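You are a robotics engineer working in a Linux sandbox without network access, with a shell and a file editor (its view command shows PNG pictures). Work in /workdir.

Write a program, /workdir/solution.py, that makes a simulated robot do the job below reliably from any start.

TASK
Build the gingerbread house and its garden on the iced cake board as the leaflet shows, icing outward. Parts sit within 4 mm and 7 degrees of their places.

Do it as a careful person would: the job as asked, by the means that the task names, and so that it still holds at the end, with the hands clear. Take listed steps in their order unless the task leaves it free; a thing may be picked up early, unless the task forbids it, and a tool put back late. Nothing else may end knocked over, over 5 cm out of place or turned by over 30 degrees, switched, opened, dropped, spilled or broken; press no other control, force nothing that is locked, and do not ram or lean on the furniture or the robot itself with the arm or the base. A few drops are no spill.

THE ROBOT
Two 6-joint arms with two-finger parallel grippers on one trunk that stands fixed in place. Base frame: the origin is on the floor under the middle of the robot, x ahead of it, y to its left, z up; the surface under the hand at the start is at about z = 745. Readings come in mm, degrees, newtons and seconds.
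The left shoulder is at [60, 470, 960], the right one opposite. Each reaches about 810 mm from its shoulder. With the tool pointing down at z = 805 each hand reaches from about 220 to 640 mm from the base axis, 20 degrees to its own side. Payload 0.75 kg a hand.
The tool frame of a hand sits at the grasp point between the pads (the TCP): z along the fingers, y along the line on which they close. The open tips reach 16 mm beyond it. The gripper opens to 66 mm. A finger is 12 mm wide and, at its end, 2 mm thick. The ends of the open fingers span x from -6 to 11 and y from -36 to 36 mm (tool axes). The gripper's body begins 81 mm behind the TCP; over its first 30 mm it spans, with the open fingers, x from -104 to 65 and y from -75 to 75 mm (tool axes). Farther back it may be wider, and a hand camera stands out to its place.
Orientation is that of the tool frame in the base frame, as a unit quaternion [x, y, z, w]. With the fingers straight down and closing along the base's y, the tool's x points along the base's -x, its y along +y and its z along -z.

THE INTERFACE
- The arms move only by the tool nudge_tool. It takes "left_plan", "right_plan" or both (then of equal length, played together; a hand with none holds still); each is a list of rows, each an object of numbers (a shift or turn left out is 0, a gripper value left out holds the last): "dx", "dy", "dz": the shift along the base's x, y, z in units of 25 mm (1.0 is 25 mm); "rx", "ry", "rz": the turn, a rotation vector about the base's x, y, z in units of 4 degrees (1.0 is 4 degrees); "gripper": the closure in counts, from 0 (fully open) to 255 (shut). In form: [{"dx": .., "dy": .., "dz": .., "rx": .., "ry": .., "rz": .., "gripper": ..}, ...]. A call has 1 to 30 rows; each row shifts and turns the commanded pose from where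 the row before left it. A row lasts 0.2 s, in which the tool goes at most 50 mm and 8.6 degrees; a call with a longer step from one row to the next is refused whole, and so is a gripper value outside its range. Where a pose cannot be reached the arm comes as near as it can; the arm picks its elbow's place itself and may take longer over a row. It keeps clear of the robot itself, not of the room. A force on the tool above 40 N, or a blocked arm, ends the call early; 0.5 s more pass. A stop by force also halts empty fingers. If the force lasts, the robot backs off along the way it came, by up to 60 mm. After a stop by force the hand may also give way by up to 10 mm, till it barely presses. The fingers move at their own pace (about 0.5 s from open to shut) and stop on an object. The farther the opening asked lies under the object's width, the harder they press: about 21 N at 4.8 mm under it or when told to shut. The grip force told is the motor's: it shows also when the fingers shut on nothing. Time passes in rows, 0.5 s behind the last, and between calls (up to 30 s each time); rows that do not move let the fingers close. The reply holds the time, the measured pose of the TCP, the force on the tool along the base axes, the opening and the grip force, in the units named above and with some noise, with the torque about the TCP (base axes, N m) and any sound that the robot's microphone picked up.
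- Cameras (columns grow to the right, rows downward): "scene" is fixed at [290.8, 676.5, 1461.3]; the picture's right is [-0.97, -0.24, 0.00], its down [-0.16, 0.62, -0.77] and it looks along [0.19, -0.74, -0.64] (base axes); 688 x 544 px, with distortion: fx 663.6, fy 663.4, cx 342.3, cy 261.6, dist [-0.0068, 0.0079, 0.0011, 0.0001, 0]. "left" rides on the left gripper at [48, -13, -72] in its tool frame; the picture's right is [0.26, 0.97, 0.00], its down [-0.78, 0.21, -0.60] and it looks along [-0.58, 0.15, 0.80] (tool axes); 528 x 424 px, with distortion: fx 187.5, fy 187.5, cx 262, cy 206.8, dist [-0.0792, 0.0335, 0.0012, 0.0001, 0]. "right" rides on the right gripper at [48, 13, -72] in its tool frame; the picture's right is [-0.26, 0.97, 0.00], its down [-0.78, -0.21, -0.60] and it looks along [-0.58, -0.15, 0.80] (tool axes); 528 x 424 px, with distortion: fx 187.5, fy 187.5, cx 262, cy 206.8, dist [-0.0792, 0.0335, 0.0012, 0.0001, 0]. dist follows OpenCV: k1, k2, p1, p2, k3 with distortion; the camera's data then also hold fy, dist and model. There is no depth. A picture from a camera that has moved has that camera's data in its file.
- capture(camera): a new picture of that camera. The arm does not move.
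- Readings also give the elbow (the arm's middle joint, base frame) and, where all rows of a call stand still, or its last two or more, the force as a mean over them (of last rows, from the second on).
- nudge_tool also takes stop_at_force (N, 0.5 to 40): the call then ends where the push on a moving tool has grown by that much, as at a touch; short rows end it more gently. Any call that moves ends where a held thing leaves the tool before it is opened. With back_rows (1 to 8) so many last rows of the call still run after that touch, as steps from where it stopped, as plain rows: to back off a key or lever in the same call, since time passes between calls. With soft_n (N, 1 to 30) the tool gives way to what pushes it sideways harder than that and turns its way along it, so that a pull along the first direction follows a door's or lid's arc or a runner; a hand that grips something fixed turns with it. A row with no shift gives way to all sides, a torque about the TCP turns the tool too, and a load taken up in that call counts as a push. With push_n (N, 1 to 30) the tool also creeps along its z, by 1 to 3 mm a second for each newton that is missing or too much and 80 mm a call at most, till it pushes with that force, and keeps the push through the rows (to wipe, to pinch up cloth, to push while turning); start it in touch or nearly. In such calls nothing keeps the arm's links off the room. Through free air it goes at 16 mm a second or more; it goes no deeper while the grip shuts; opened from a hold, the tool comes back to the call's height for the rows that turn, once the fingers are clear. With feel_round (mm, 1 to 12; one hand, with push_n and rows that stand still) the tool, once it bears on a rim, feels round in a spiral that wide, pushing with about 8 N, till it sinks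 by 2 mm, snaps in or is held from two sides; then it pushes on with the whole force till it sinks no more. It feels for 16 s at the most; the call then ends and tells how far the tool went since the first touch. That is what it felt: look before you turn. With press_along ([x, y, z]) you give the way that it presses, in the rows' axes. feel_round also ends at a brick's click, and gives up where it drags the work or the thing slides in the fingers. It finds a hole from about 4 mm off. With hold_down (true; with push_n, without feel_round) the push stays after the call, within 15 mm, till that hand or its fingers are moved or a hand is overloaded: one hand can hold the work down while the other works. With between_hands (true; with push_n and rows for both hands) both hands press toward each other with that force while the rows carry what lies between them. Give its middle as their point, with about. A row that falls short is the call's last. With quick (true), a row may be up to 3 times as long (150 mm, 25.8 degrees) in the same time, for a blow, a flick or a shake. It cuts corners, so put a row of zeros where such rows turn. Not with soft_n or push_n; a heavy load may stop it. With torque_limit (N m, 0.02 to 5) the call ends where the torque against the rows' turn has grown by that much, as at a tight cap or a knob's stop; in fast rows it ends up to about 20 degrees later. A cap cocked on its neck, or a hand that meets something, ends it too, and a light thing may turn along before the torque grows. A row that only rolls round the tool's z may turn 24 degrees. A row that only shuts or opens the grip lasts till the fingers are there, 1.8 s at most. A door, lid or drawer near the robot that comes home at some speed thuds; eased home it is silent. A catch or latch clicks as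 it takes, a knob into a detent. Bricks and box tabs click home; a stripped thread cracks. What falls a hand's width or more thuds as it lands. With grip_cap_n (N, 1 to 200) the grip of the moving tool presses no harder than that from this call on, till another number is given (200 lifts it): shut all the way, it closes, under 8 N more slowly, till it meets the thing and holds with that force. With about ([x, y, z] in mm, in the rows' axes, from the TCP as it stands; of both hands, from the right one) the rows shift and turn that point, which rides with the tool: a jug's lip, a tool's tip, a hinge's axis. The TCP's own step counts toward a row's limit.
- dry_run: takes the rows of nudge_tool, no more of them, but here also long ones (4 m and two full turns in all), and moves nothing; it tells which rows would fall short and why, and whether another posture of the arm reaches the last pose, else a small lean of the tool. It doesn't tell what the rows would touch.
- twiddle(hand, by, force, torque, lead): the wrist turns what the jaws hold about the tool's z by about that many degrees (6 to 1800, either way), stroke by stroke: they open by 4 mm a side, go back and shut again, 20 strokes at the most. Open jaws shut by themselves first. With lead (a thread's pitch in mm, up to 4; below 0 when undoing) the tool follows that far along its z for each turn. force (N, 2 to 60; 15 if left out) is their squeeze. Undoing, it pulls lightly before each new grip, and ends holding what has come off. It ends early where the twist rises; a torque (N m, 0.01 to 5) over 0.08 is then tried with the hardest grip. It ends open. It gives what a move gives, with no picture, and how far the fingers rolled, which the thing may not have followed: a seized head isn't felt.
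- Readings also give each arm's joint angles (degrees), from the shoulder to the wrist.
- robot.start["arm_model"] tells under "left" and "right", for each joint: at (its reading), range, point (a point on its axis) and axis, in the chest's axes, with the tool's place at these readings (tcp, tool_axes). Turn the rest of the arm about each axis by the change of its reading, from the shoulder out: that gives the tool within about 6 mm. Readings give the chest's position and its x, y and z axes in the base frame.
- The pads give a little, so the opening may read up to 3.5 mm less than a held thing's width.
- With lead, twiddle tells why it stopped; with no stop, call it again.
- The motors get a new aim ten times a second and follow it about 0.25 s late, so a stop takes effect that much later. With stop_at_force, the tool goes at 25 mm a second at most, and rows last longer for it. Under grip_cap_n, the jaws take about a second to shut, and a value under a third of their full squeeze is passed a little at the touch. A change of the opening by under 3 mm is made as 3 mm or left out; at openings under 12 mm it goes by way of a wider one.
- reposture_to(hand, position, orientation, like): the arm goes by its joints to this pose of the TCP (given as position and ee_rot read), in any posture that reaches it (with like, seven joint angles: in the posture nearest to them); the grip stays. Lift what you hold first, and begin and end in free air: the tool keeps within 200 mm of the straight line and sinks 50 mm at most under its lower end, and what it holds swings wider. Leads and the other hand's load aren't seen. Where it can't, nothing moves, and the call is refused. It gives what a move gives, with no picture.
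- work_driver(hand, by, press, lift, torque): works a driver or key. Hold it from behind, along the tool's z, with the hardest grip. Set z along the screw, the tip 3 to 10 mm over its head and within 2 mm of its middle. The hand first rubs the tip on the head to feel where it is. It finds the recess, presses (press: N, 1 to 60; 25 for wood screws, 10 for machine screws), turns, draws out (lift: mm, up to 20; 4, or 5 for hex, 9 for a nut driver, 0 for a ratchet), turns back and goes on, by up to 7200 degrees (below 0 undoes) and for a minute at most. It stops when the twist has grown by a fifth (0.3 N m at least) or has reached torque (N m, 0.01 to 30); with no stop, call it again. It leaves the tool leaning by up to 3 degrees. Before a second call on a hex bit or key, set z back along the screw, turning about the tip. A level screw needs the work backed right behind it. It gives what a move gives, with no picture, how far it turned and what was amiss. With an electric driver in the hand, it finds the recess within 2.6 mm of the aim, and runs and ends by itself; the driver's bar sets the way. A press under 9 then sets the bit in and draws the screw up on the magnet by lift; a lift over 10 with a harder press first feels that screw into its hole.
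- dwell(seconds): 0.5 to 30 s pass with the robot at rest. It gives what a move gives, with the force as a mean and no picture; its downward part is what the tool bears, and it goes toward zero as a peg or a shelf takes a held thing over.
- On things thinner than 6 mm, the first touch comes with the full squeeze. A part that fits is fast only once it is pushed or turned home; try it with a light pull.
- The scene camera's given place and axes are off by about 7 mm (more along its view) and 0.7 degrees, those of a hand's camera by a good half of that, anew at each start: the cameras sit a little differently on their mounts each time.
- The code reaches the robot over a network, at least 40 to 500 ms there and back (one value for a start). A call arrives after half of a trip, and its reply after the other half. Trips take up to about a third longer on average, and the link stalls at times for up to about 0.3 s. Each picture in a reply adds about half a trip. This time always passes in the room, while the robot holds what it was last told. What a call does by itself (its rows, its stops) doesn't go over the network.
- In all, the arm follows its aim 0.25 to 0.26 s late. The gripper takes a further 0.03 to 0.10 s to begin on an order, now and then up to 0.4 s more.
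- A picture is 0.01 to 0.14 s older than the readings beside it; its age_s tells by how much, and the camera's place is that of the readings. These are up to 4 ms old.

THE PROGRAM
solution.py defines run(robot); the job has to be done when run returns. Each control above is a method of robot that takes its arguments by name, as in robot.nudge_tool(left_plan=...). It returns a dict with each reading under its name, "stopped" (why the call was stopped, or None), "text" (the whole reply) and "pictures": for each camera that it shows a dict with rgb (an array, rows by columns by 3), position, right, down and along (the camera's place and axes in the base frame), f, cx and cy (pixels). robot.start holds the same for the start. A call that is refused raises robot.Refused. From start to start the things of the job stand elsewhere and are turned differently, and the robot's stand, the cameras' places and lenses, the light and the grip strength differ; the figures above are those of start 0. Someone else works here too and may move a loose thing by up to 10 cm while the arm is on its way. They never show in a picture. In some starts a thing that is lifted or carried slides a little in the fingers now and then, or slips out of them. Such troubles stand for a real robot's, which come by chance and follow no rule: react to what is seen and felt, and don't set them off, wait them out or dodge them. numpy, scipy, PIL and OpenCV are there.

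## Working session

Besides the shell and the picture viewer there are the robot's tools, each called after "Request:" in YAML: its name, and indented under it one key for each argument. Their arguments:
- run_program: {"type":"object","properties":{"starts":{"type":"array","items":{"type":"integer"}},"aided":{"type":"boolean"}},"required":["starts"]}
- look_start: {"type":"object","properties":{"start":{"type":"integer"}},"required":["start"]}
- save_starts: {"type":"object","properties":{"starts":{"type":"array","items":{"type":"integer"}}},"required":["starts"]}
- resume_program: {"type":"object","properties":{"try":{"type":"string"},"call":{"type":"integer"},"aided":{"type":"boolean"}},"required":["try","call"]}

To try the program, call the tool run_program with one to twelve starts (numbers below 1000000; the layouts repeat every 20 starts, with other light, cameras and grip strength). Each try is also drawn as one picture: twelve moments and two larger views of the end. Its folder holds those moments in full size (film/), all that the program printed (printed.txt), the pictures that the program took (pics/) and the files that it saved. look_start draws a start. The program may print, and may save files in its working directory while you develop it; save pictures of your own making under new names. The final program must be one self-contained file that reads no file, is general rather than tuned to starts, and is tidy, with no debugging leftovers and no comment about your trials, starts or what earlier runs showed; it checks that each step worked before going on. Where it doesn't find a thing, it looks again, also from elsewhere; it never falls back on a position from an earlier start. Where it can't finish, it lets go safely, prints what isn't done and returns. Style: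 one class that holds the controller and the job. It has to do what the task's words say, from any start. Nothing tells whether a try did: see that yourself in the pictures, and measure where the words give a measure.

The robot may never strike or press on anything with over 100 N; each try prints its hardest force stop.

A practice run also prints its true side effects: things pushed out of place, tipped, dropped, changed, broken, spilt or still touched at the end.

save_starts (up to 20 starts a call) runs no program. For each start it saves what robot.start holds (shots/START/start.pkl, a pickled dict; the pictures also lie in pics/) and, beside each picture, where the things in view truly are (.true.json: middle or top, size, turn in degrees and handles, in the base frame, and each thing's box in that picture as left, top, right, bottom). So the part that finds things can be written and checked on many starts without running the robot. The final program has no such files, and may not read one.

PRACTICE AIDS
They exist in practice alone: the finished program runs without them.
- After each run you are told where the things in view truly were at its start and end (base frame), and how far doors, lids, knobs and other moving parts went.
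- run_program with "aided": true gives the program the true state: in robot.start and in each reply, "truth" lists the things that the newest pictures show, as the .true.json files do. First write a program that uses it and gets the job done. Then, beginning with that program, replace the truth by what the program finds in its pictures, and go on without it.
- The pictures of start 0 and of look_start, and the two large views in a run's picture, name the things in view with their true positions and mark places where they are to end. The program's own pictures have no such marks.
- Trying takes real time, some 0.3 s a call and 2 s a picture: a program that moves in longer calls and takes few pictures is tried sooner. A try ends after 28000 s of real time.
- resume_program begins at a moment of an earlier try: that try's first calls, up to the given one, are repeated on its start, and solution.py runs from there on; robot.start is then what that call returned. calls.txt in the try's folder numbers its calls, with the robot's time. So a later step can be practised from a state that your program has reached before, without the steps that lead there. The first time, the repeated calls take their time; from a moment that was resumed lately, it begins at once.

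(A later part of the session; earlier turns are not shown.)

Request:
run_program:
  starts: [20,21,22,24,25,26,28,30,31,34,36,39]
  aided: true

```text
start 20: the program ran to its end; ended at 1718 s after 1166 calls; force stops 0; side effects: none; picture: runs/018_start20/film.png
truly, at the start (base frame, mm): iced cake board middle [506.0, -51.0, 756.0], turned -4.0 degrees; gingerbread wall middle [429.0, 231.0, 782.0], turned -78.0 degrees; door gable middle [531.0, 252.0, 817.0], turned -78.0 degrees; gingerbread roof panel middle [632.0, 274.0, 803.0], turned -78.0 degrees; gingerbread wall middle [480.0, 242.0, 782.0], turned -78.0 degrees; window gable middle [582.0, 263.0, 817.0], turned -78.0 degrees; gingerbread roof panel middle [683.0, 285.0, 803.0], turned -78.0 degrees; green tree cookie middle [485.0, -318.0, 788.0], turned -80.0 degrees; white tree cookie middle [584.0, -300.0, 796.0], turned -80.0 degrees; green tree cookie middle [534.0, -309.0, 788.0], turned -80.0 degrees; white tree cookie middle [633.0, -292.0, 796.0], turned -80.0 degrees; peppermint stick middle [564.0, -395.0, 768.0], turned -90.0 degrees; lollipop middle [364.0, -512.0, 753.0], turned -170.0 degrees; lollipop middle [420.0, -574.0, 753.0], turned 172.0 degrees; red gumdrop middle [350.0, -268.0, 756.0], turned 36.0 degrees; yellow gumdrop middle [314.0, -418.0, 756.0], turned 123.0 degrees
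truly, at the end (base frame, mm): iced cake board middle [403.0, -113.0, 756.0], turned -5.0 degrees; gingerbread wall middle [452.0, -85.0, 788.0], turned 85.0 degrees; door gable middle [402.0, -124.0, 823.0], turned -5.0 degrees; gingerbread roof panel middle [367.0, -79.0, 853.0], turned -95.0 degrees; gingerbread wall middle [360.0, -77.0, 788.0], turned -95.0 degrees; window gable middle [410.0, -37.0, 823.0], turned 175.0 degrees; gingerbread roof panel middle [444.0, -85.0, 852.0], turned 85.0 degrees; green tree cookie middle [517.0, -143.0, 794.0], turned 175.0 degrees; white tree cookie middle [517.0, -142.0, 802.0], turned -95.0 degrees; green tree cookie middle [287.0, -123.0, 794.0], turned -5.0 degrees; white tree cookie middle [288.0, -122.0, 802.0], turned -95.0 degrees; peppermint stick middle [406.0, -83.0, 893.0], turned 175.0 degrees; lollipop middle [361.0, -156.0, 780.0], turned 172.0 degrees; lollipop middle [439.0, -164.0, 780.0], turned 175.0 degrees; red gumdrop middle [327.0, -190.0, 770.0], turned 124.0 degrees; yellow gumdrop middle [397.0, -196.0, 770.0], turned 24.0 degrees
The house and its garden are b | placed 16 setbacks 2 calls 1166 cpu 273

start 21: the program ran to its end; ended at 2137 s after 1565 calls; force stops 0; side effects: none; picture: runs/018_start21/film.png
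truly, at the start (base frame, mm): iced cake board middle [452.0, 55.0, 756.0], turned -180.0 degrees; gingerbread wall middle [387.0, 367.0, 782.0], turned -90.0 degrees; door gable middle [491.0, 368.0, 817.0], turned -90.0 degrees; gingerbread roof panel middle [595.0, 368.0, 803.0], turned -90.0 degrees; gingerbread wall middle [439.0, 367.0, 782.0], turned -90.0 degrees; window gable middle [543.0, 368.0, 817.0], turned -90.0 degrees; gingerbread roof panel middle [647.0, 368.0, 803.0], turned -90.0 degrees; green tree cookie middle [393.0, -194.0, 788.0], turned -92.0 degrees; white tree cookie middle [493.0, -197.0, 796.0], turned -92.0 degrees; green tree cookie middle [443.0, -195.0, 788.0], turned -92.0 degrees; white tree cookie middle [543.0, -199.0, 796.0], turned -92.0 degrees; peppermint stick middle [508.0, -296.0, 768.0], turned -88.0 degrees; lollipop middle [295.0, -131.0, 753.0], turned 52.0 degrees; lollipop middle [636.0, -200.0, 753.0], turned 77.0 degrees; red gumdrop middle [619.0, -388.0, 756.0], turned 57.0 degrees; yellow gumdrop middle [302.0, -336.0, 756.0], turned 103.0 degrees
truly, at the end (base frame, mm): iced cake board middle [411.0, 115.0, 756.0], turned -178.0 degrees; gingerbread wall middle [458.0, 84.0, 788.0], turned 92.0 degrees; door gable middle [411.0, 127.0, 823.0], turned -178.0 degrees; gingerbread roof panel middle [373.0, 81.0, 853.0], turned -89.0 degrees; gingerbread wall middle [366.0, 81.0, 788.0], turned -88.0 degrees; window gable middle [413.0, 38.0, 823.0], turned 1.0 degrees; gingerbread roof panel middle [451.0, 84.0, 853.0], turned 91.0 degrees; green tree cookie middle [525.0, 138.0, 794.0], turned -179.0 degrees; white tree cookie middle [526.0, 137.0, 802.0], turned -89.0 degrees; green tree cookie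 middle [296.0, 133.0, 794.0], turned 2.0 degrees; white tree cookie middle [296.0, 134.0, 802.0], turned -88.0 degrees; peppermint stick middle [412.0, 82.0, 893.0], turned -179.0 degrees; lollipop middle [370.0, 159.0, 780.0], turned -13.0 degrees; lollipop middle [448.0, 162.0, 780.0], turned -146.0 degrees; red gumdrop middle [479.0, 201.0, 770.0], turned -72.0 degrees; yellow gumdrop middle [409.0, 199.0, 770.0], turned 149.0 degrees
The house and its garden are b | placed 16 setbacks 2 calls 1565 cpu 342

start 22: the program ran to its end; ended at 3760 s after 2456 calls; force stops 0; side effects: gh tip1 is still touched; picture: runs/018_start22/film.png
truly, at the start (base frame, mm): iced cake board middle [513.0, -58.0, 756.0], turned -99.0 degrees; gingerbread wall middle [430.0, 278.0, 782.0], turned -97.0 degrees; door gable middle [533.0, 265.0, 817.0], turned -97.0 degrees; gingerbread roof panel middle [637.0, 252.0, 803.0], turned -97.0 degrees; gingerbread wall middle [482.0, 271.0, 782.0], turned -97.0 degrees; window gable middle [585.0, 258.0, 817.0], turned -97.0 degrees; gingerbread roof panel middle [688.0, 246.0, 803.0], turned -97.0 degrees; green tree cookie middle [361.0, -292.0, 788.0], turned -89.0 degrees; white tree cookie middle [461.0, -290.0, 796.0], turned -89.0 degrees; green tree cookie middle [411.0, -291.0, 788.0], turned -89.0 degrees; white tree cookie middle [511.0, -289.0, 796.0], turned -89.0 degrees; peppermint stick middle [540.0, -382.0, 768.0], turned -79.0 degrees; lollipop middle [317.0, -386.0, 753.0], turned 14.0 degrees; lollipop middle [642.0, -272.0, 753.0], turned -6.0 degrees; red gumdrop middle [313.0, -229.0, 756.0], turned -178.0 degrees; yellow gumdrop middle [582.0, -533.0, 756.0], turned 73.0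 degrees
truly, at the end (base frame, mm): iced cake board middle [513.0, -57.0, 756.0], turned -99.0 degrees; gingerbread wall middle [552.0, -17.0, 788.0], turned 171.0 degrees; door gable middle [501.0, -55.0, 823.0], turned -99.0 degrees; gingerbread roof panel middle [551.0, -24.0, 853.0], turned 171.0 degrees; gingerbread wall middle [537.0, -108.0, 788.0], turned -9.0 degrees; window gable middle [588.0, -69.0, 823.0], turned 81.0 degrees; gingerbread roof panel middle [539.0, -100.0, 853.0], turned -9.0 degrees; green tree cookie middle [511.0, 59.0, 794.0], turned -100.0 degrees; white tree cookie middle [512.0, 58.0, 802.0], turned -9.0 degrees; green tree cookie middle [430.0, -147.0, 762.0], turned -87.0 degrees; white tree cookie middle [476.0, -167.0, 809.0], turned 174.0 degrees; peppermint stick middle [551.0, -63.0, 893.0], turned -99.0 degrees; lollipop middle [317.0, -386.0, 753.0], turned 14.0 degrees; lollipop middle [642.0, -272.0, 753.0], turned -6.0 degrees; red gumdrop middle [313.0, -229.0, 756.0], turned -178.0 degrees; yellow gumdrop middle [582.0, -533.0, 756.0], turned 73.0 degrees
Not in place: white tree, loll | placed 10 setbacks 20 calls 2456 cpu 572

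start 24: the program ran to its end; ended at 3075 s after 1691 calls; force stops 0; side effects: none; picture: runs/018_start24/film.png
truly, at the start (base frame, mm): iced cake board middle [448.0, 34.0, 756.0], turned 86.0 degrees; gingerbread wall middle [316.0, 299.0, 782.0], turned -94.0 degrees; door gable middle [420.0, 292.0, 817.0], turned -94.0 degrees; gingerbread roof panel middle [524.0, 286.0, 803.0], turned -94.0 degrees; gingerbread wall middle [368.0, 296.0, 782.0], turned -94.0 degrees; window gable middle [472.0, 289.0, 817.0], turned -94.0 degrees; gingerbread roof panel middle [576.0, 282.0, 803.0], turned -94.0 degrees; green tree cookie middle [455.0, -252.0, 788.0], turned -84.0 degrees; white tree cookie middle [554.0, -242.0, 796.0], turned -84.0 degrees; green tree cookie middle [505.0, -247.0, 788.0], turned -84.0 degrees; white tree cookie middle [604.0, -237.0, 796.0], turned -84.0 degrees; peppermint stick middle [613.0, -370.0, 768.0], turned -105.0 degrees; lollipop middle [317.0, -506.0, 753.0], turned -118.0 degrees; lollipop middle [338.0, -298.0, 753.0], turned 114.0 degrees; red gumdrop middle [275.0, -362.0, 756.0], turned 147.0 degrees; yellow gumdrop middle [448.0, -167.0, 756.0], turned -85.0 degrees
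truly, at the end (base frame, mm): iced cake board middle [348.0, 36.0, 756.0], turned 84.0 degrees; gingerbread wall middle [321.0, 85.0, 788.0], turned 174.0 degrees; door gable middle [361.0, 34.0, 823.0], turned 84.0 degrees; gingerbread roof panel middle [314.0, 0.0, 853.0], turned -6.0 degrees; gingerbread wall middle [312.0, -7.0, 788.0], turned -6.0 degrees; window gable middle [273.0, 43.0, 823.0], turned -96.0 degrees; gingerbread roof panel middle [321.0, 77.0, 853.0], turned 174.0 degrees; green tree cookie middle [379.0, 148.0, 794.0], turned -95.0 degrees; white tree cookie middle [379.0, 148.0, 802.0], turned 175.0 degrees; green tree cookie middle [356.0, -80.0, 794.0], turned 84.0 degrees; white tree cookie middle [356.0, -80.0, 802.0], turned -6.0 degrees; peppermint stick middle [317.0, 39.0, 893.0], turned -96.0 degrees; lollipop middle [391.0, -6.0, 780.0], turned -131.0 degrees; red gumdrop middle [425.0, -41.0, 770.0], turned 21.0 degrees; yellow gumdrop middle [432.0, 27.0, 770.0], turned 71.0 degrees; green gumdrop middle [439.0, 97.0, 770.0], turned -144.0 degrees
The house and its garden are b | placed 16 setbacks 5 calls 1691 cpu 487

start 25: the program ran to its end; ended at 2783 s after 1976 calls; force stops 0; side effects: none; picture: runs/018_start25/film.png
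truly, at the start (base frame, mm): iced cake board middle [452.0, 87.0, 756.0], turned -167.0 degrees; gingerbread wall middle [338.0, 312.0, 782.0], turned -84.0 degrees; door gable middle [442.0, 322.0, 817.0], turned -84.0 degrees; gingerbread roof panel middle [545.0, 332.0, 803.0], turned -84.0 degrees; gingerbread wall middle [390.0, 317.0, 782.0], turned -84.0 degrees; window gable middle [493.0, 327.0, 817.0], turned -84.0 degrees; gingerbread roof panel middle [597.0, 337.0, 803.0], turned -84.0 degrees; green tree cookie middle [448.0, -212.0, 788.0], turned -68.0 degrees; white tree cookie middle [541.0, -175.0, 796.0], turned -68.0 degrees; green tree cookie middle [495.0, -193.0, 788.0], turned -68.0 degrees; white tree cookie middle [588.0, -157.0, 796.0], turned -68.0 degrees; peppermint stick middle [457.0, -315.0, 768.0], turned -85.0 degrees; lollipop middle [725.0, -302.0, 753.0], turned -52.0 degrees; lollipop middle [300.0, -113.0, 753.0], turned 41.0 degrees; red gumdrop middle [518.0, -486.0, 756.0], turned 142.0 degrees; yellow gumdrop middle [426.0, -237.0, 756.0], turned 127.0 degrees
truly, at the end (base frame, mm): iced cake board middle [414.0, 90.0, 756.0], turned -166.0 degrees; gingerbread wall middle [466.0, 69.0, 788.0], turned 103.0 degrees; door gable middle [412.0, 101.0, 823.0], turned -166.0 degrees; gingerbread roof panel middle [459.0, 69.0, 853.0], turned 103.0 degrees; gingerbread wall middle [377.0, 47.0, 788.0], turned -77.0 degrees; window gable middle [431.0, 16.0, 823.0], turned 14.0 degrees; gingerbread roof panel middle [384.0, 49.0, 853.0], turned -77.0 degrees; green tree cookie middle [522.0, 136.0, 794.0], turned 14.0 degrees; white tree cookie middle [523.0, 136.0, 802.0], turned -74.0 degrees; green tree cookie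 middle [297.0, 83.0, 794.0], turned -166.0 degrees; white tree cookie middle [298.0, 83.0, 802.0], turned -76.0 degrees; peppermint stick middle [421.0, 60.0, 893.0], turned -167.0 degrees; lollipop middle [364.0, 127.0, 780.0], turned -51.0 degrees; lollipop middle [441.0, 147.0, 780.0], turned 6.0 degrees; red gumdrop middle [463.0, 189.0, 770.0], turned -111.0 degrees; yellow gumdrop middle [395.0, 172.0, 770.0], turned -112.0 degrees
The house and its garden are b | placed 16 setbacks 9 calls 1976 cpu 492

start 26: the program ran to its end; ended at 1780 s after 1247 calls; force stops 0; side effects: none; picture: runs/018_start26/film.png
truly, at the start (base frame, mm): iced cake board middle [434.0, -19.0, 756.0], turned 8.0 degrees; gingerbread wall middle [302.0, 209.0, 782.0], turned -71.0 degrees; door gable middle [400.0, 242.0, 817.0], turned -71.0 degrees; gingerbread roof panel middle [499.0, 276.0, 803.0], turned -71.0 degrees; gingerbread wall middle [351.0, 225.0, 782.0], turned -71.0 degrees; window gable middle [450.0, 259.0, 817.0], turned -71.0 degrees; gingerbread roof panel middle [548.0, 293.0, 803.0], turned -71.0 degrees; green tree cookie middle [420.0, -263.0, 788.0], turned -94.0 degrees; white tree cookie middle [520.0, -270.0, 796.0], turned -94.0 degrees; green tree cookie middle [470.0, -266.0, 788.0], turned -94.0 degrees; white tree cookie middle [570.0, -273.0, 796.0], turned -94.0 degrees; peppermint stick middle [513.0, -351.0, 768.0], turned -86.0 degrees; lollipop middle [715.0, -187.0, 753.0], turned -1.0 degrees; lollipop middle [324.0, -257.0, 753.0], turned -23.0 degrees; red gumdrop middle [316.0, -478.0, 756.0], turned -154.0 degrees; yellow gumdrop middle [327.0, -189.0, 756.0], turned 21.0 degrees
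truly, at the end (base frame, mm): iced cake board middle [376.0, -83.0, 756.0], turned 8.0 degrees; gingerbread wall middle [417.0, -45.0, 788.0], turned 98.0 degrees; door gable middle [377.0, -96.0, 823.0], turned 8.0 degrees; gingerbread roof panel middle [332.0, -57.0, 853.0], turned -82.0 degrees; gingerbread wall middle [326.0, -58.0, 788.0], turned -82.0 degrees; window gable middle [365.0, -8.0, 823.0], turned -172.0 degrees; gingerbread roof panel middle [409.0, -47.0, 853.0], turned 98.0 degrees; green tree cookie middle [493.0, -87.0, 794.0], turned 8.0 degrees; white tree cookie middle [493.0, -87.0, 802.0], turned -82.0 degrees; green tree cookie middle [265.0, -118.0, 794.0], turned 8.0 degrees; white tree cookie middle [266.0, -118.0, 802.0], turned -82.0 degrees; peppermint stick middle [370.0, -46.0, 893.0], turned 8.0 degrees; lollipop middle [422.0, -126.0, 780.0], turned 150.0 degrees; lollipop middle [343.0, -134.0, 780.0], turned -160.0 degrees; yellow gumdrop middle [388.0, -166.0, 770.0], turned -29.0 degrees; green gumdrop middle [457.0, -157.0, 770.0], turned -160.0 degrees
The house and its garden are b | placed 16 setbacks 5 calls 1247 cpu 333

start 28: the program ran to its end; ended at 2474 s after 1638 calls; force stops 0; side effects: none; picture: runs/018_start28/film.png
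truly, at the start (base frame, mm): iced cake board middle [534.0, 25.0, 756.0], turned 91.0 degrees; gingerbread wall middle [403.0, 324.0, 782.0], turned -96.0 degrees; door gable middle [507.0, 314.0, 817.0], turned -96.0 degrees; gingerbread roof panel middle [610.0, 303.0, 803.0], turned -96.0 degrees; gingerbread wall middle [455.0, 319.0, 782.0], turned -96.0 degrees; window gable middle [558.0, 308.0, 817.0], turned -96.0 degrees; gingerbread roof panel middle [662.0, 298.0, 803.0], turned -96.0 degrees; green tree cookie middle [433.0, -200.0, 788.0], turned -93.0 degrees; white tree cookie middle [533.0, -205.0, 796.0], turned -93.0 degrees; green tree cookie middle [483.0, -203.0, 788.0], turned -93.0 degrees; white tree cookie middle [583.0, -207.0, 796.0], turned -93.0 degrees; peppermint stick middle [498.0, -298.0, 768.0], turned -89.0 degrees; lollipop middle [374.0, 0.0, 753.0], turned -37.0 degrees; lollipop middle [656.0, -179.0, 753.0], turned 5.0 degrees; red gumdrop middle [431.0, -431.0, 756.0], turned -17.0 degrees; yellow gumdrop middle [531.0, -428.0, 756.0], turned 124.0 degrees
truly, at the end (base frame, mm): iced cake board middle [381.0, 57.0, 756.0], turned 92.0 degrees; gingerbread wall middle [348.0, 102.0, 788.0], turned -178.0 degrees; door gable middle [393.0, 58.0, 823.0], turned 92.0 degrees; gingerbread roof panel middle [350.0, 18.0, 853.0], turned 2.0 degrees; gingerbread wall middle [350.0, 10.0, 788.0], turned 2.0 degrees; window gable middle [305.0, 54.0, 823.0], turned -88.0 degrees; gingerbread roof panel middle [347.0, 95.0, 853.0], turned -178.0 degrees; green tree cookie middle [397.0, 172.0, 794.0], turned -87.0 degrees; white tree cookie middle [396.0, 173.0, 802.0], turned -178.0 degrees; green tree cookie middle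 [405.0, -56.0, 794.0], turned 93.0 degrees; white tree cookie middle [406.0, -56.0, 802.0], turned -178.0 degrees; peppermint stick middle [350.0, 56.0, 893.0], turned 92.0 degrees; lollipop middle [432.0, 20.0, 780.0], turned -10.0 degrees; lollipop middle [428.0, 98.0, 780.0], turned 34.0 degrees; red gumdrop middle [468.0, -9.0, 770.0], turned -70.0 degrees; yellow gumdrop middle [466.0, 60.0, 770.0], turned 95.0 degrees
The house and its garden are b | placed 16 setbacks 1 calls 1637 cpu 410

start 30: the program ran to its end; ended at 2710 s after 1708 calls; force stops 0; side effects: none; picture: runs/018_start30/film.png
truly, at the start (base frame, mm): iced cake board middle [482.0, 63.0, 756.0], turned -178.0 degrees; gingerbread wall middle [382.0, 334.0, 782.0], turned -97.0 degrees; door gable middle [486.0, 321.0, 817.0], turned -97.0 degrees; gingerbread roof panel middle [589.0, 309.0, 803.0], turned -97.0 degrees; gingerbread wall middle [434.0, 327.0, 782.0], turned -97.0 degrees; window gable middle [537.0, 315.0, 817.0], turned -97.0 degrees; gingerbread roof panel middle [641.0, 302.0, 803.0], turned -97.0 degrees; green tree cookie middle [312.0, -245.0, 788.0], turned -74.0 degrees; white tree cookie middle [408.0, -218.0, 796.0], turned -74.0 degrees; green tree cookie middle [360.0, -232.0, 788.0], turned -74.0 degrees; white tree cookie middle [456.0, -205.0, 796.0], turned -74.0 degrees; peppermint stick middle [546.0, -334.0, 768.0], turned -87.0 degrees; lollipop middle [516.0, -97.0, 753.0], turned 77.0 degrees; lollipop middle [632.0, -457.0, 753.0], turned -53.0 degrees; red gumdrop middle [341.0, -469.0, 756.0], turned 12.0 degrees; yellow gumdrop middle [599.0, -90.0, 756.0], turned -68.0 degrees
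truly, at the end (base frame, mm): iced cake board middle [404.0, 92.0, 756.0], turned -178.0 degrees; gingerbread wall middle [452.0, 62.0, 788.0], turned 92.0 degrees; door gable middle [404.0, 103.0, 823.0], turned -178.0 degrees; gingerbread roof panel middle [445.0, 61.0, 853.0], turned 92.0 degrees; gingerbread wall middle [360.0, 58.0, 788.0], turned -88.0 degrees; window gable middle [408.0, 16.0, 823.0], turned 2.0 degrees; gingerbread roof panel middle [367.0, 57.0, 853.0], turned -88.0 degrees; green tree cookie middle [518.0, 116.0, 794.0], turned 2.0 degrees; white tree cookie middle [519.0, 115.0, 802.0], turned 93.0 degrees; green tree cookie middle [289.0, 108.0, 794.0], turned -178.0 degrees; white tree cookie middle [289.0, 108.0, 802.0], turned -88.0 degrees; peppermint stick middle [406.0, 60.0, 893.0], turned 2.0 degrees; lollipop middle [361.0, 136.0, 780.0], turned 100.0 degrees; lollipop middle [443.0, 139.0, 780.0], turned 24.0 degrees; red gumdrop middle [471.0, 178.0, 770.0], turned -160.0 degrees; yellow gumdrop middle [401.0, 175.0, 770.0], turned -105.0 degrees
The house and its garden are b | placed 16 setbacks 5 calls 1706 cpu 386

start 31: the program ran to its end; ended at 1847 s after 1321 calls; force stops 0; side effects: none; picture: runs/018_start31/film.png
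truly, at the start (base frame, mm): iced cake board middle [503.0, 12.0, 756.0], turned -87.0 degrees; gingerbread wall middle [365.0, 257.0, 782.0], turned -64.0 degrees; door gable middle [459.0, 302.0, 817.0], turned -64.0 degrees; gingerbread roof panel middle [552.0, 348.0, 803.0], turned -64.0 degrees; gingerbread wall middle [412.0, 279.0, 782.0], turned -64.0 degrees; window gable middle [505.0, 325.0, 817.0], turned -64.0 degrees; gingerbread roof panel middle [599.0, 371.0, 803.0], turned -64.0 degrees; green tree cookie middle [492.0, -221.0, 788.0], turned -100.0 degrees; white tree cookie middle [590.0, -239.0, 796.0], turned -100.0 degrees; green tree cookie middle [541.0, -230.0, 788.0], turned -100.0 degrees; white tree cookie middle [640.0, -247.0, 796.0], turned -100.0 degrees; peppermint stick middle [543.0, -349.0, 768.0], turned -96.0 degrees; lollipop middle [684.0, -467.0, 753.0], turned 32.0 degrees; lollipop middle [664.0, -54.0, 753.0], turned -28.0 degrees; red gumdrop middle [315.0, -189.0, 756.0], turned 1.0 degrees; yellow gumdrop middle [350.0, -99.0, 756.0], turned 173.0 degrees
truly, at the end (base frame, mm): iced cake board middle [504.0, 11.0, 756.0], turned -87.0 degrees; gingerbread wall middle [533.0, 59.0, 788.0], turned -177.0 degrees; door gable middle [492.0, 10.0, 823.0], turned -87.0 degrees; gingerbread roof panel middle [534.0, 51.0, 852.0], turned -177.0 degrees; gingerbread wall middle [539.0, -33.0, 788.0], turned 3.0 degrees; window gable middle [580.0, 15.0, 823.0], turned 94.0 degrees; gingerbread roof panel middle [538.0, -26.0, 853.0], turned 3.0 degrees; green tree cookie middle [478.0, 125.0, 794.0], turned -86.0 degrees; white tree cookie middle [478.0, 124.0, 802.0], turned 5.0 degrees; green tree cookie middle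 [491.0, -104.0, 794.0], turned 93.0 degrees; white tree cookie middle [491.0, -103.0, 802.0], turned -177.0 degrees; peppermint stick middle [537.0, 13.0, 893.0], turned -87.0 degrees; lollipop middle [456.0, 50.0, 780.0], turned 90.0 degrees; lollipop middle [460.0, -31.0, 780.0], turned 92.0 degrees; red gumdrop middle [416.0, 76.0, 770.0], turned 14.0 degrees; yellow gumdrop middle [420.0, 6.0, 770.0], turned 29.0 degrees
The house and its garden are b | placed 16 setbacks 0 calls 1321 cpu 293

start 34: the program ran to its end; ended at 1782 s after 1351 calls; force stops 0; side effects: none; picture: runs/018_start34/film.png
truly, at the start (base frame, mm): iced cake board middle [582.0, -45.0, 756.0], turned 88.0 degrees; gingerbread wall middle [362.0, 271.0, 782.0], turned -70.0 degrees; door gable middle [460.0, 306.0, 817.0], turned -70.0 degrees; gingerbread roof panel middle [558.0, 342.0, 803.0], turned -70.0 degrees; gingerbread wall middle [411.0, 289.0, 782.0], turned -70.0 degrees; window gable middle [509.0, 324.0, 817.0], turned -70.0 degrees; gingerbread roof panel middle [607.0, 360.0, 803.0], turned -70.0 degrees; green tree cookie middle [437.0, -259.0, 788.0], turned -93.0 degrees; white tree cookie middle [537.0, -264.0, 796.0], turned -93.0 degrees; green tree cookie middle [487.0, -261.0, 788.0], turned -93.0 degrees; white tree cookie middle [586.0, -266.0, 796.0], turned -93.0 degrees; peppermint stick middle [580.0, -350.0, 768.0], turned -91.0 degrees; lollipop middle [338.0, -202.0, 753.0], turned -159.0 degrees; lollipop middle [340.0, -468.0, 753.0], turned -4.0 degrees; red gumdrop middle [678.0, -254.0, 756.0], turned 13.0 degrees; yellow gumdrop middle [435.0, -110.0, 756.0], turned 98.0 degrees
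truly, at the end (base frame, mm): iced cake board middle [391.0, -45.0, 756.0], turned 87.0 degrees; gingerbread wall middle [362.0, 3.0, 788.0], turned 177.0 degrees; door gable middle [404.0, -45.0, 823.0], turned 87.0 degrees; gingerbread roof panel middle [357.0, -81.0, 853.0], turned -3.0 degrees; gingerbread wall middle [357.0, -89.0, 788.0], turned -3.0 degrees; window gable middle [316.0, -40.0, 823.0], turned -93.0 degrees; gingerbread roof panel middle [363.0, -4.0, 853.0], turned 177.0 degrees; green tree cookie middle [418.0, 68.0, 794.0], turned -93.0 degrees; white tree cookie middle [419.0, 68.0, 802.0], turned -3.0 degrees; green tree cookie middle [405.0, -160.0, 794.0], turned 87.0 degrees; white tree cookie middle [405.0, -160.0, 802.0], turned -3.0 degrees; peppermint stick middle [359.0, -42.0, 893.0], turned -93.0 degrees; lollipop middle [436.0, -87.0, 780.0], turned -143.0 degrees; lollipop middle [441.0, -7.0, 780.0], turned -141.0 degrees; red gumdrop middle [471.0, -118.0, 770.0], turned -98.0 degrees; yellow gumdrop middle [475.0, -49.0, 770.0], turned 4.0 degrees
The house and its garden are b | placed 16 setbacks 0 calls 1351 cpu 356

start 36: the program ran to its end; ended at 1959 s after 1428 calls; force stops 0; side effects: none; picture: runs/018_start36/film.png
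truly, at the start (base frame, mm): iced cake board middle [480.0, 22.0, 756.0], turned 164.0 degrees; gingerbread wall middle [368.0, 271.0, 782.0], turned -69.0 degrees; door gable middle [465.0, 309.0, 817.0], turned -69.0 degrees; gingerbread roof panel middle [562.0, 347.0, 803.0], turned -69.0 degrees; gingerbread wall middle [416.0, 290.0, 782.0], turned -69.0 degrees; window gable middle [513.0, 328.0, 817.0], turned -69.0 degrees; gingerbread roof panel middle [610.0, 366.0, 803.0], turned -69.0 degrees; green tree cookie middle [442.0, -182.0, 788.0], turned -95.0 degrees; white tree cookie middle [541.0, -191.0, 796.0], turned -95.0 degrees; green tree cookie middle [492.0, -186.0, 788.0], turned -95.0 degrees; white tree cookie middle [591.0, -195.0, 796.0], turned -95.0 degrees; peppermint stick middle [571.0, -279.0, 768.0], turned -89.0 degrees; lollipop middle [349.0, -194.0, 753.0], turned -133.0 degrees; lollipop middle [331.0, -284.0, 753.0], turned -168.0 degrees; red gumdrop middle [654.0, -222.0, 756.0], turned 30.0 degrees; yellow gumdrop middle [328.0, -358.0, 756.0], turned -63.0 degrees
truly, at the end (base frame, mm): iced cake board middle [364.0, 76.0, 756.0], turned 178.0 degrees; gingerbread wall middle [409.0, 42.0, 788.0], turned 88.0 degrees; door gable middle [365.0, 87.0, 823.0], turned 178.0 degrees; gingerbread roof panel middle [402.0, 41.0, 853.0], turned 88.0 degrees; gingerbread wall middle [317.0, 45.0, 788.0], turned -92.0 degrees; window gable middle [362.0, -1.0, 823.0], turned -2.0 degrees; gingerbread roof panel middle [325.0, 44.0, 853.0], turned -92.0 degrees; green tree cookie middle [480.0, 91.0, 794.0], turned 178.0 degrees; white tree cookie middle [480.0, 90.0, 802.0], turned -89.0 degrees; green tree cookie middle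 [249.0, 99.0, 794.0], turned -1.0 degrees; white tree cookie middle [250.0, 100.0, 802.0], turned -91.0 degrees; peppermint stick middle [363.0, 46.0, 893.0], turned -2.0 degrees; lollipop middle [323.0, 125.0, 780.0], turned -62.0 degrees; lollipop middle [405.0, 121.0, 780.0], turned -25.0 degrees; red gumdrop middle [436.0, 158.0, 770.0], turned 89.0 degrees; yellow gumdrop middle [366.0, 159.0, 770.0], turned 81.0 degrees
The house and its garden are b | placed 16 setbacks 0 calls 1425 cpu 324

start 39: the program ran to its end; ended at 1884 s after 1489 calls; force stops 0; side effects: none; picture: runs/018_start39/film.png
truly, at the start (base frame, mm): iced cake board middle [447.0, 30.0, 756.0], turned 108.0 degrees; gingerbread wall middle [328.0, 304.0, 782.0], turned -82.0 degrees; door gable middle [431.0, 318.0, 817.0], turned -82.0 degrees; gingerbread roof panel middle [534.0, 332.0, 803.0], turned -82.0 degrees; gingerbread wall middle [379.0, 311.0, 782.0], turned -82.0 degrees; window gable middle [483.0, 325.0, 817.0], turned -82.0 degrees; gingerbread roof panel middle [586.0, 339.0, 803.0], turned -82.0 degrees; green tree cookie middle [373.0, -204.0, 788.0], turned -99.0 degrees; white tree cookie middle [471.0, -219.0, 796.0], turned -99.0 degrees; green tree cookie middle [422.0, -212.0, 788.0], turned -99.0 degrees; white tree cookie middle [521.0, -227.0, 796.0], turned -99.0 degrees; peppermint stick middle [514.0, -345.0, 768.0], turned -90.0 degrees; lollipop middle [696.0, -416.0, 753.0], turned 120.0 degrees; lollipop middle [555.0, -489.0, 753.0], turned 103.0 degrees; red gumdrop middle [374.0, -488.0, 756.0], turned 98.0 degrees; yellow gumdrop middle [608.0, -272.0, 756.0], turned -135.0 degrees
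truly, at the end (base frame, mm): iced cake board middle [359.0, 29.0, 756.0], turned 111.0 degrees; gingerbread wall middle [313.0, 60.0, 788.0], turned -158.0 degrees; door gable middle [370.0, 33.0, 823.0], turned 111.0 degrees; gingerbread roof panel middle [343.0, -19.0, 853.0], turned 22.0 degrees; gingerbread wall middle [346.0, -26.0, 788.0], turned 22.0 degrees; window gable middle [288.0, 1.0, 823.0], turned -69.0 degrees; gingerbread roof panel middle [314.0, 53.0, 853.0], turned -158.0 degrees; green tree cookie middle [338.0, 143.0, 794.0], turned 111.0 degrees; white tree cookie middle [337.0, 142.0, 802.0], turned -159.0 degrees; green tree cookie middle [419.0, -71.0, 794.0], turned 111.0 degrees; white tree cookie middle [419.0, -71.0, 802.0], turned -159.0 degrees; peppermint stick middle [331.0, 18.0, 893.0], turned -68.0 degrees; lollipop middle [390.0, 83.0, 780.0], turned -50.0 degrees; lollipop middle [418.0, 8.0, 780.0], turned -49.0 degrees; red gumdrop middle [463.0, -7.0, 770.0], turned -27.0 degrees; yellow gumdrop middle [439.0, 58.0, 770.0], turned 175.0 degrees
The house and its garden are b | placed 16 setbacks 2 calls 1489 cpu 341
```

```bash
cd /workdir && cp -r src old/src_018
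cat ev.py; python ev.py 018; grep -H "SETBACK\|TEXT\|STOPPED" runs/018_start*/log.txt | sed 's/runs.018_start//; s/.log.txt//; s/  */ /g' | cut -c1-130
```

```text
"ev.py RUN: true end errors of the parts (aided runs)"
from vw import *
import re
NAMES={'wall':'wall','door gable':'door','window gable':'window','roof':'roof','stick':'stick','green tree':'green tree','white tree':'white tree','lollipop':'lollipop','red gumdrop':'red gum','yellow gumdrop':'yellow gum','green gumdrop':'green gum'}
def errors(truth):
    B=[x for x in truth if x['name']=='iced cake board'][-1]; yaw=B['yaw']; B=flat(*B['centre'][:2],yaw*DEG,758.7); out=[]
    for name,places in STEPS:
        f=KINDS[name].form; m=f.box.mean(0) if name not in('lollipop',) else np.array([0,0,-20.])
        for p in places:
            c=apply(B@p,m); t=[x for x in truth if NAMES[name] in x['name'] and np.linalg.norm(x['centre']-c)<25]
            out.append((name,B[:3,:3].T@(t[-1]['centre']-c),t[-1]) if t else (name,None,None))
    return out
if __name__=='__main__':
  for run in sorted(glob.glob(f'runs/{sys.argv[1]}_start*'),key=lambda s:int(re.search(r'start(\d+)',s)[1])):
    V=load(run[5:]); truth=sum([d['truth'] or [] for d in V[-3:]],[])
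    print(run[9:],' '.join('%s:%s'%(n[:2]+n[-4],'-' if e is None else '%.1f'%np.linalg.norm(e)+(str(e.round()) if np.linalg.norm(e)>2.2 else '')) for n,e,t in errors(truth)))
start20 waw:0.3 waw:0.5 doa:1.5 wia:0.5 ror:1.3 ror:1.2 stt:1.9 grt:0.4 grt:1.2 wht:1.6 wht:1.5 loi:2.4[2. 2. 0.] loi:0.5 red:1.2 yed:1.5 grd:-
start21 waw:0.7 waw:0.5 doa:0.7 wia:0.9 ror:0.5 ror:0.9 stt:1.1 grt:1.1 grt:2.1 wht:2.2 wht:3.1[-1. -3.  0.] loi:2.7[1. 2. 0.] loi:2.7[-1.  3.  0.] red:1.1 yed:1.0 grd:-
start22 waw:0.6 waw:0.8 doa:0.5 wia:0.6 ror:0.4 ror:0.4 stt:6.5[-0.  6.  0.] grt:0.8 grt:- wht:1.9 wht:7.4[-1.  1.  7.] loi:- loi:- red:- yed:- grd:-
start24 waw:0.9 waw:0.3 doa:0.9 wia:1.5 ror:2.1 ror:1.0 stt:0.9 grt:0.6 grt:1.0 wht:0.6 wht:1.0 loi:2.9[3. 1. 0.] loi:0.4 red:1.6 yed:0.5 grd:0.3
start25 waw:1.2 waw:0.9 doa:1.6 wia:1.6 ror:0.7 ror:0.7 stt:1.3 grt:1.8 grt:1.6 wht:2.6[-2.  2.  0.] wht:1.5 loi:0.8 loi:0.5 red:1.5 yed:1.4 grd:-
start26 waw:0.4 waw:0.3 doa:1.0 wia:0.9 ror:1.4 ror:1.3 stt:5.5[-1.  5.  0.] grt:0.9 grt:0.5 wht:1.4 wht:0.5 loi:2.1 loi:1.1 red:1.1 yed:0.4 grd:-
start28 waw:0.7 waw:0.7 doa:0.8 wia:0.6 ror:0.7 ror:0.9 stt:1.0 grt:1.3 grt:0.7 wht:1.6 wht:1.1 loi:2.1 loi:0.8 red:1.2 yed:1.1 grd:-
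start30 waw:1.0 waw:1.0 doa:1.6 wia:1.4 ror:1.4 ror:1.7 stt:0.9 grt:0.4 grt:0.7 wht:1.3 wht:0.7 loi:2.5[-1.  2.  0.] loi:2.9[1. 3. 0.] red:0.4 yed:1.0 grd:1.2
start31 waw:0.7 waw:0.8 doa:0.7 wia:0.5 ror:1.1 ror:0.2 stt:1.1 grt:0.4 grt:1.3 wht:0.9 wht:2.1 loi:2.6[-1.  2.  0.] loi:1.9 red:0.7 yed:0.6 grd:-
start34 waw:0.5 waw:0.7 doa:0.9 wia:1.7 ror:0.8 ror:2.1 stt:1.4 grt:0.9 grt:1.3 wht:0.9 wht:2.2 loi:1.0 loi:0.6 red:1.3 yed:0.5 grd:-
start36 waw:0.5 waw:0.7 doa:1.6 wia:0.9 ror:1.8 ror:1.5 stt:2.0 grt:1.1 grt:1.3 wht:2.0 wht:0.4 loi:1.7 loi:2.7[3. 0. 0.] red:1.0 yed:1.3 grd:-
start39 waw:0.8 waw:0.7 doa:0.9 wia:0.8 ror:0.6 ror:1.4 stt:2.0 grt:0.4 grt:1.7 wht:0.4 wht:1.6 loi:0.9 loi:0.8 red:0.9 yed:1.9 grd:-
20: 783.0 SETBACK0 no free way for the right arm
20: 908.9 SETBACK1 the stick has slid in the fingers
21: 772.9 STOPPED stopped (left hand): the held thing left the tool; the commanded pose is now the measured one
21: 772.9 TEXT stopped (left hand): the held thing left the tool; the commanded pose is now the measured one
21: 772.9 SETBACK0 the left arm was stopped: stopped (left hand): the held thing left the tool; the commanded pose is now the meas
21:1625.5 SETBACK1 the lollipop does not sit in its place
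22: 238.7 SETBACK0 the wall has slid in the fingers
22:1883.2 SETBACK1 the white tree does not go in
22:1894.4 SETBACK2 the white tree has slid in the fingers
22:1943.2 SETBACK3 the white tree has slid in the fingers
22:2245.9 SETBACK4 the white tree does not go in
22:2591.8 SETBACK5 the white tree does not go in
22:2769.3 SETBACK6 the white tree does not sit in its place
22:2786.4 SETBACK7 the white tree is not where it was
22:2826.1 SETBACK8 the white tree is not where it was
22:2866.7 SETBACK9 the white tree has slid in the fingers
22:3144.6 SETBACK10 the white tree does not sit in its place
22:3169.2 SETBACK11 the white tree is not where it was
22:3211.7 SETBACK12 the white tree has slid in the fingers
22:3504.4 SETBACK13 the white tree does not go in
22:3748.1 SETBACK14 the white tree does not go in
22:3760.2 SETBACK15 no free way for the right arm
22:3760.2 SETBACK16 no free way for the right arm
22:3760.2 SETBACK17 no free way for the right arm
22:3760.2 SETBACK18 no free way for the right arm
22:3760.2 SETBACK19 no free way for the right arm
24:1347.6 SETBACK0 the stick does not sit in its place
24:1627.2 SETBACK1 no place for the left camera
24:2273.1 SETBACK2 the lollipop does not sit in its place
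24:2311.7 SETBACK3 no grasp brings the lollipop to its place
24:2311.7 SETBACK4 no grasp brings the lollipop to its place
25: 654.9 SETBACK0 the door gable has slid in the fingers
25:1126.3 SETBACK1 the green tree has slid in the fingers
25:1686.9 SETBACK2 the lollipop does not sit in its place
25:1762.6 SETBACK3 the lollipop does not sit in its place
25:1852.8 SETBACK4 the lollipop does not go in
25:1934.7 SETBACK5 the lollipop does not sit in its place
25:2001.7 SETBACK6 the lollipop does not sit in its place
25:2089.4 SETBACK7 the lollipop does not sit in its place
25:2217.2 SETBACK8 the lollipop does not sit in its place
26: 784.7 SETBACK0 the roof does not sit in its place
26: 795.6 SETBACK1 the roof is not where it was
26: 841.6 SETBACK2 the roof is not where it was
26:1331.5 SETBACK3 no grasp brings the lollipop to its place
26:1331.5 SETBACK4 no grasp brings the lollipop to its place
28:2148.8 SETBACK0 the red gumdrop is not where it was
30: 378.5 SETBACK0 the red gumdrop is not where it was
30: 659.1 SETBACK1 no place for the left camera
30:1746.5 SETBACK2 no place for the left camera
30:1754.4 SETBACK3 no place for the left camera
30:2517.7 SETBACK4 the green gumdrop does not sit in its place
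39:1560.2 SETBACK0 the lollipop does not sit in its place
39:1799.6 SETBACK1 the green gumdrop does not sit in its place
```

View /workdir/runs/018_start22/film.png

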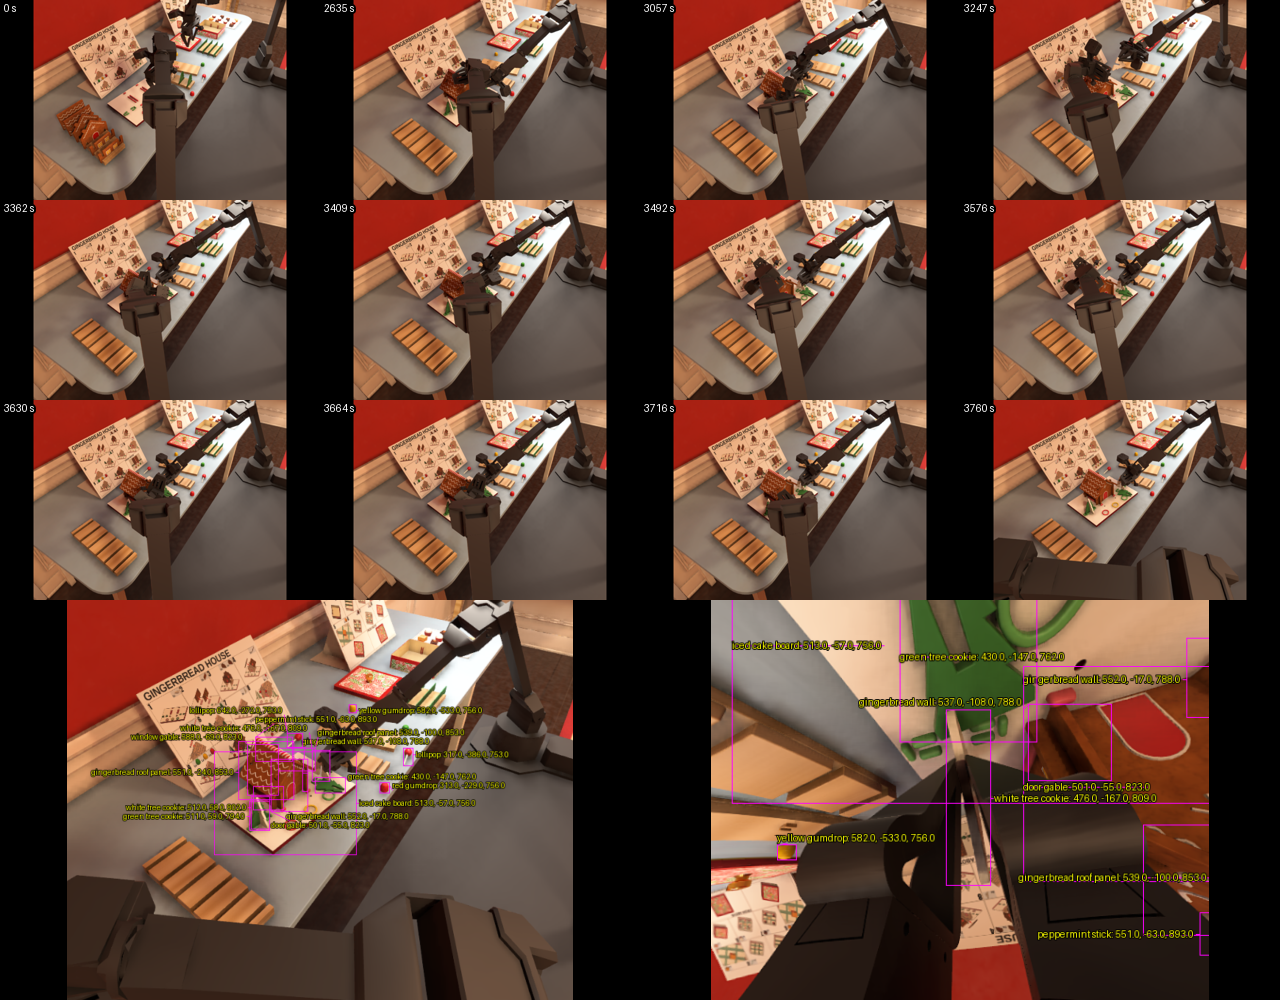

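```bash
cd /workdir && cat lg.sh; grep -n "PLAN\| put \| pick " runs/018_start22/log.txt | cut -c1-150 | sed -n 19,42p
```

```text
#!/bin/bash
# lg.sh run t0 t1 [v]: compact log between sim times; v = with views
awk -v a=$2 -v b=$3 '$1+0>=a && $1+0<=b' /workdir/runs/$1/log.txt | grep -v "retire\|TEXT stops" | { if [ -z "$4" ]; then grep -v " V[0-9]\|travel"; else cat; fi; } | cut -c1-170 | sed 's/^ *[0-9.]* *//; s/inch \(.\) \[[^]]*\]/i\1/; s/inch h /h/; s/ F \[[^]]*\]//; s/  */ /g; s/\[ /[/g; s/ gap [0-9.]*$//; s/SIGHT/S/; s/^\(#[0-9]* watch [a-z]*\).*/\1/; s/^glide /g/' | awk '/^(i[lr]|g[lr] |h-?[0-9]|V[0-9])/{sub(/miss /,""); printf "%s; ", $0; n=1; next} {if(n)print ""; n=0; print}'
434: 993.4 #542 put roof right
468:1050.0 PLAN r@[ 0.  1. -1.] tilt 20 depth 14 r@[ 0.  1. -1.] tilt 20 depth 14 cost 1.5 
469:1050.0 #575 pick stick right
480:1085.5 #594 put stick right
512:1149.7 PLAN r@[10.  0. 20.] tilt 37 depth 32 l@[-11.   0.  44.] tilt 37 depth 18 cost 4.3 
513:1149.7 #628 pick green tree right
542:1234.5 #676 put green tree left
573:1272.9 PLAN r@[-0.  0. 25.] tilt 6 depth 52 r@[-0.  0. 25.] tilt 6 depth 52 cost 1.1 
574:1272.9 #704 pick green tree right
584:1303.5 #726 put green tree right
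614:1351.0 PLAN r@[ 0.  0. 45.] tilt 36 depth 30 l@[-18.   0.  10.] tilt 60 depth 14 cost 4.3 
615:1351.0 #759 pick white tree right
646:1433.0 #808 put white tree left
692:1492.3 PLAN r@[14.  0. 27.] tilt 16 depth 40 r@[14.  0. 27.] tilt 16 depth 40 cost 2.2 
693:1492.3 #852 pick white tree right
703:1530.2 #875 put white tree right
969:1894.4 PLAN r@[-3. -2. 30.] tilt 14 depth 40 l@[17.  0. 15.] tilt 154 depth 24 r@[-18.   0.  18.] tilt 15 depth 38 cost 6.0 
973:1894.4 PLAN r@[-3. -2. 30.] tilt 14 depth 40 l@[-19.   0.   8.] tilt 173 depth 15 r@[13.  0. 32.] tilt 23 depth 29 cost 6.1 
996:1943.2 PLAN l@[-17.   1.  17.] tilt 160 depth 15 r@[13.  0. 30.] tilt 20 depth 31 cost 3.1 
1016:1991.8 #1179 put white tree right
1225:2259.6 PLAN r@[ 9.  0. 28.] tilt 28 depth 31 l@[-15.   0.  10.] tilt 160 depth 19 r@[14.  0. 13.] tilt 37 depth 26 cost 5.9 
1264:2355.9 #1437 put white tree right
1470:2604.4 PLAN held r@[15. -0. 13.] tilt 40 depth 26 cost 0.6 
1471:2604.4 #1630 put white tree right
```

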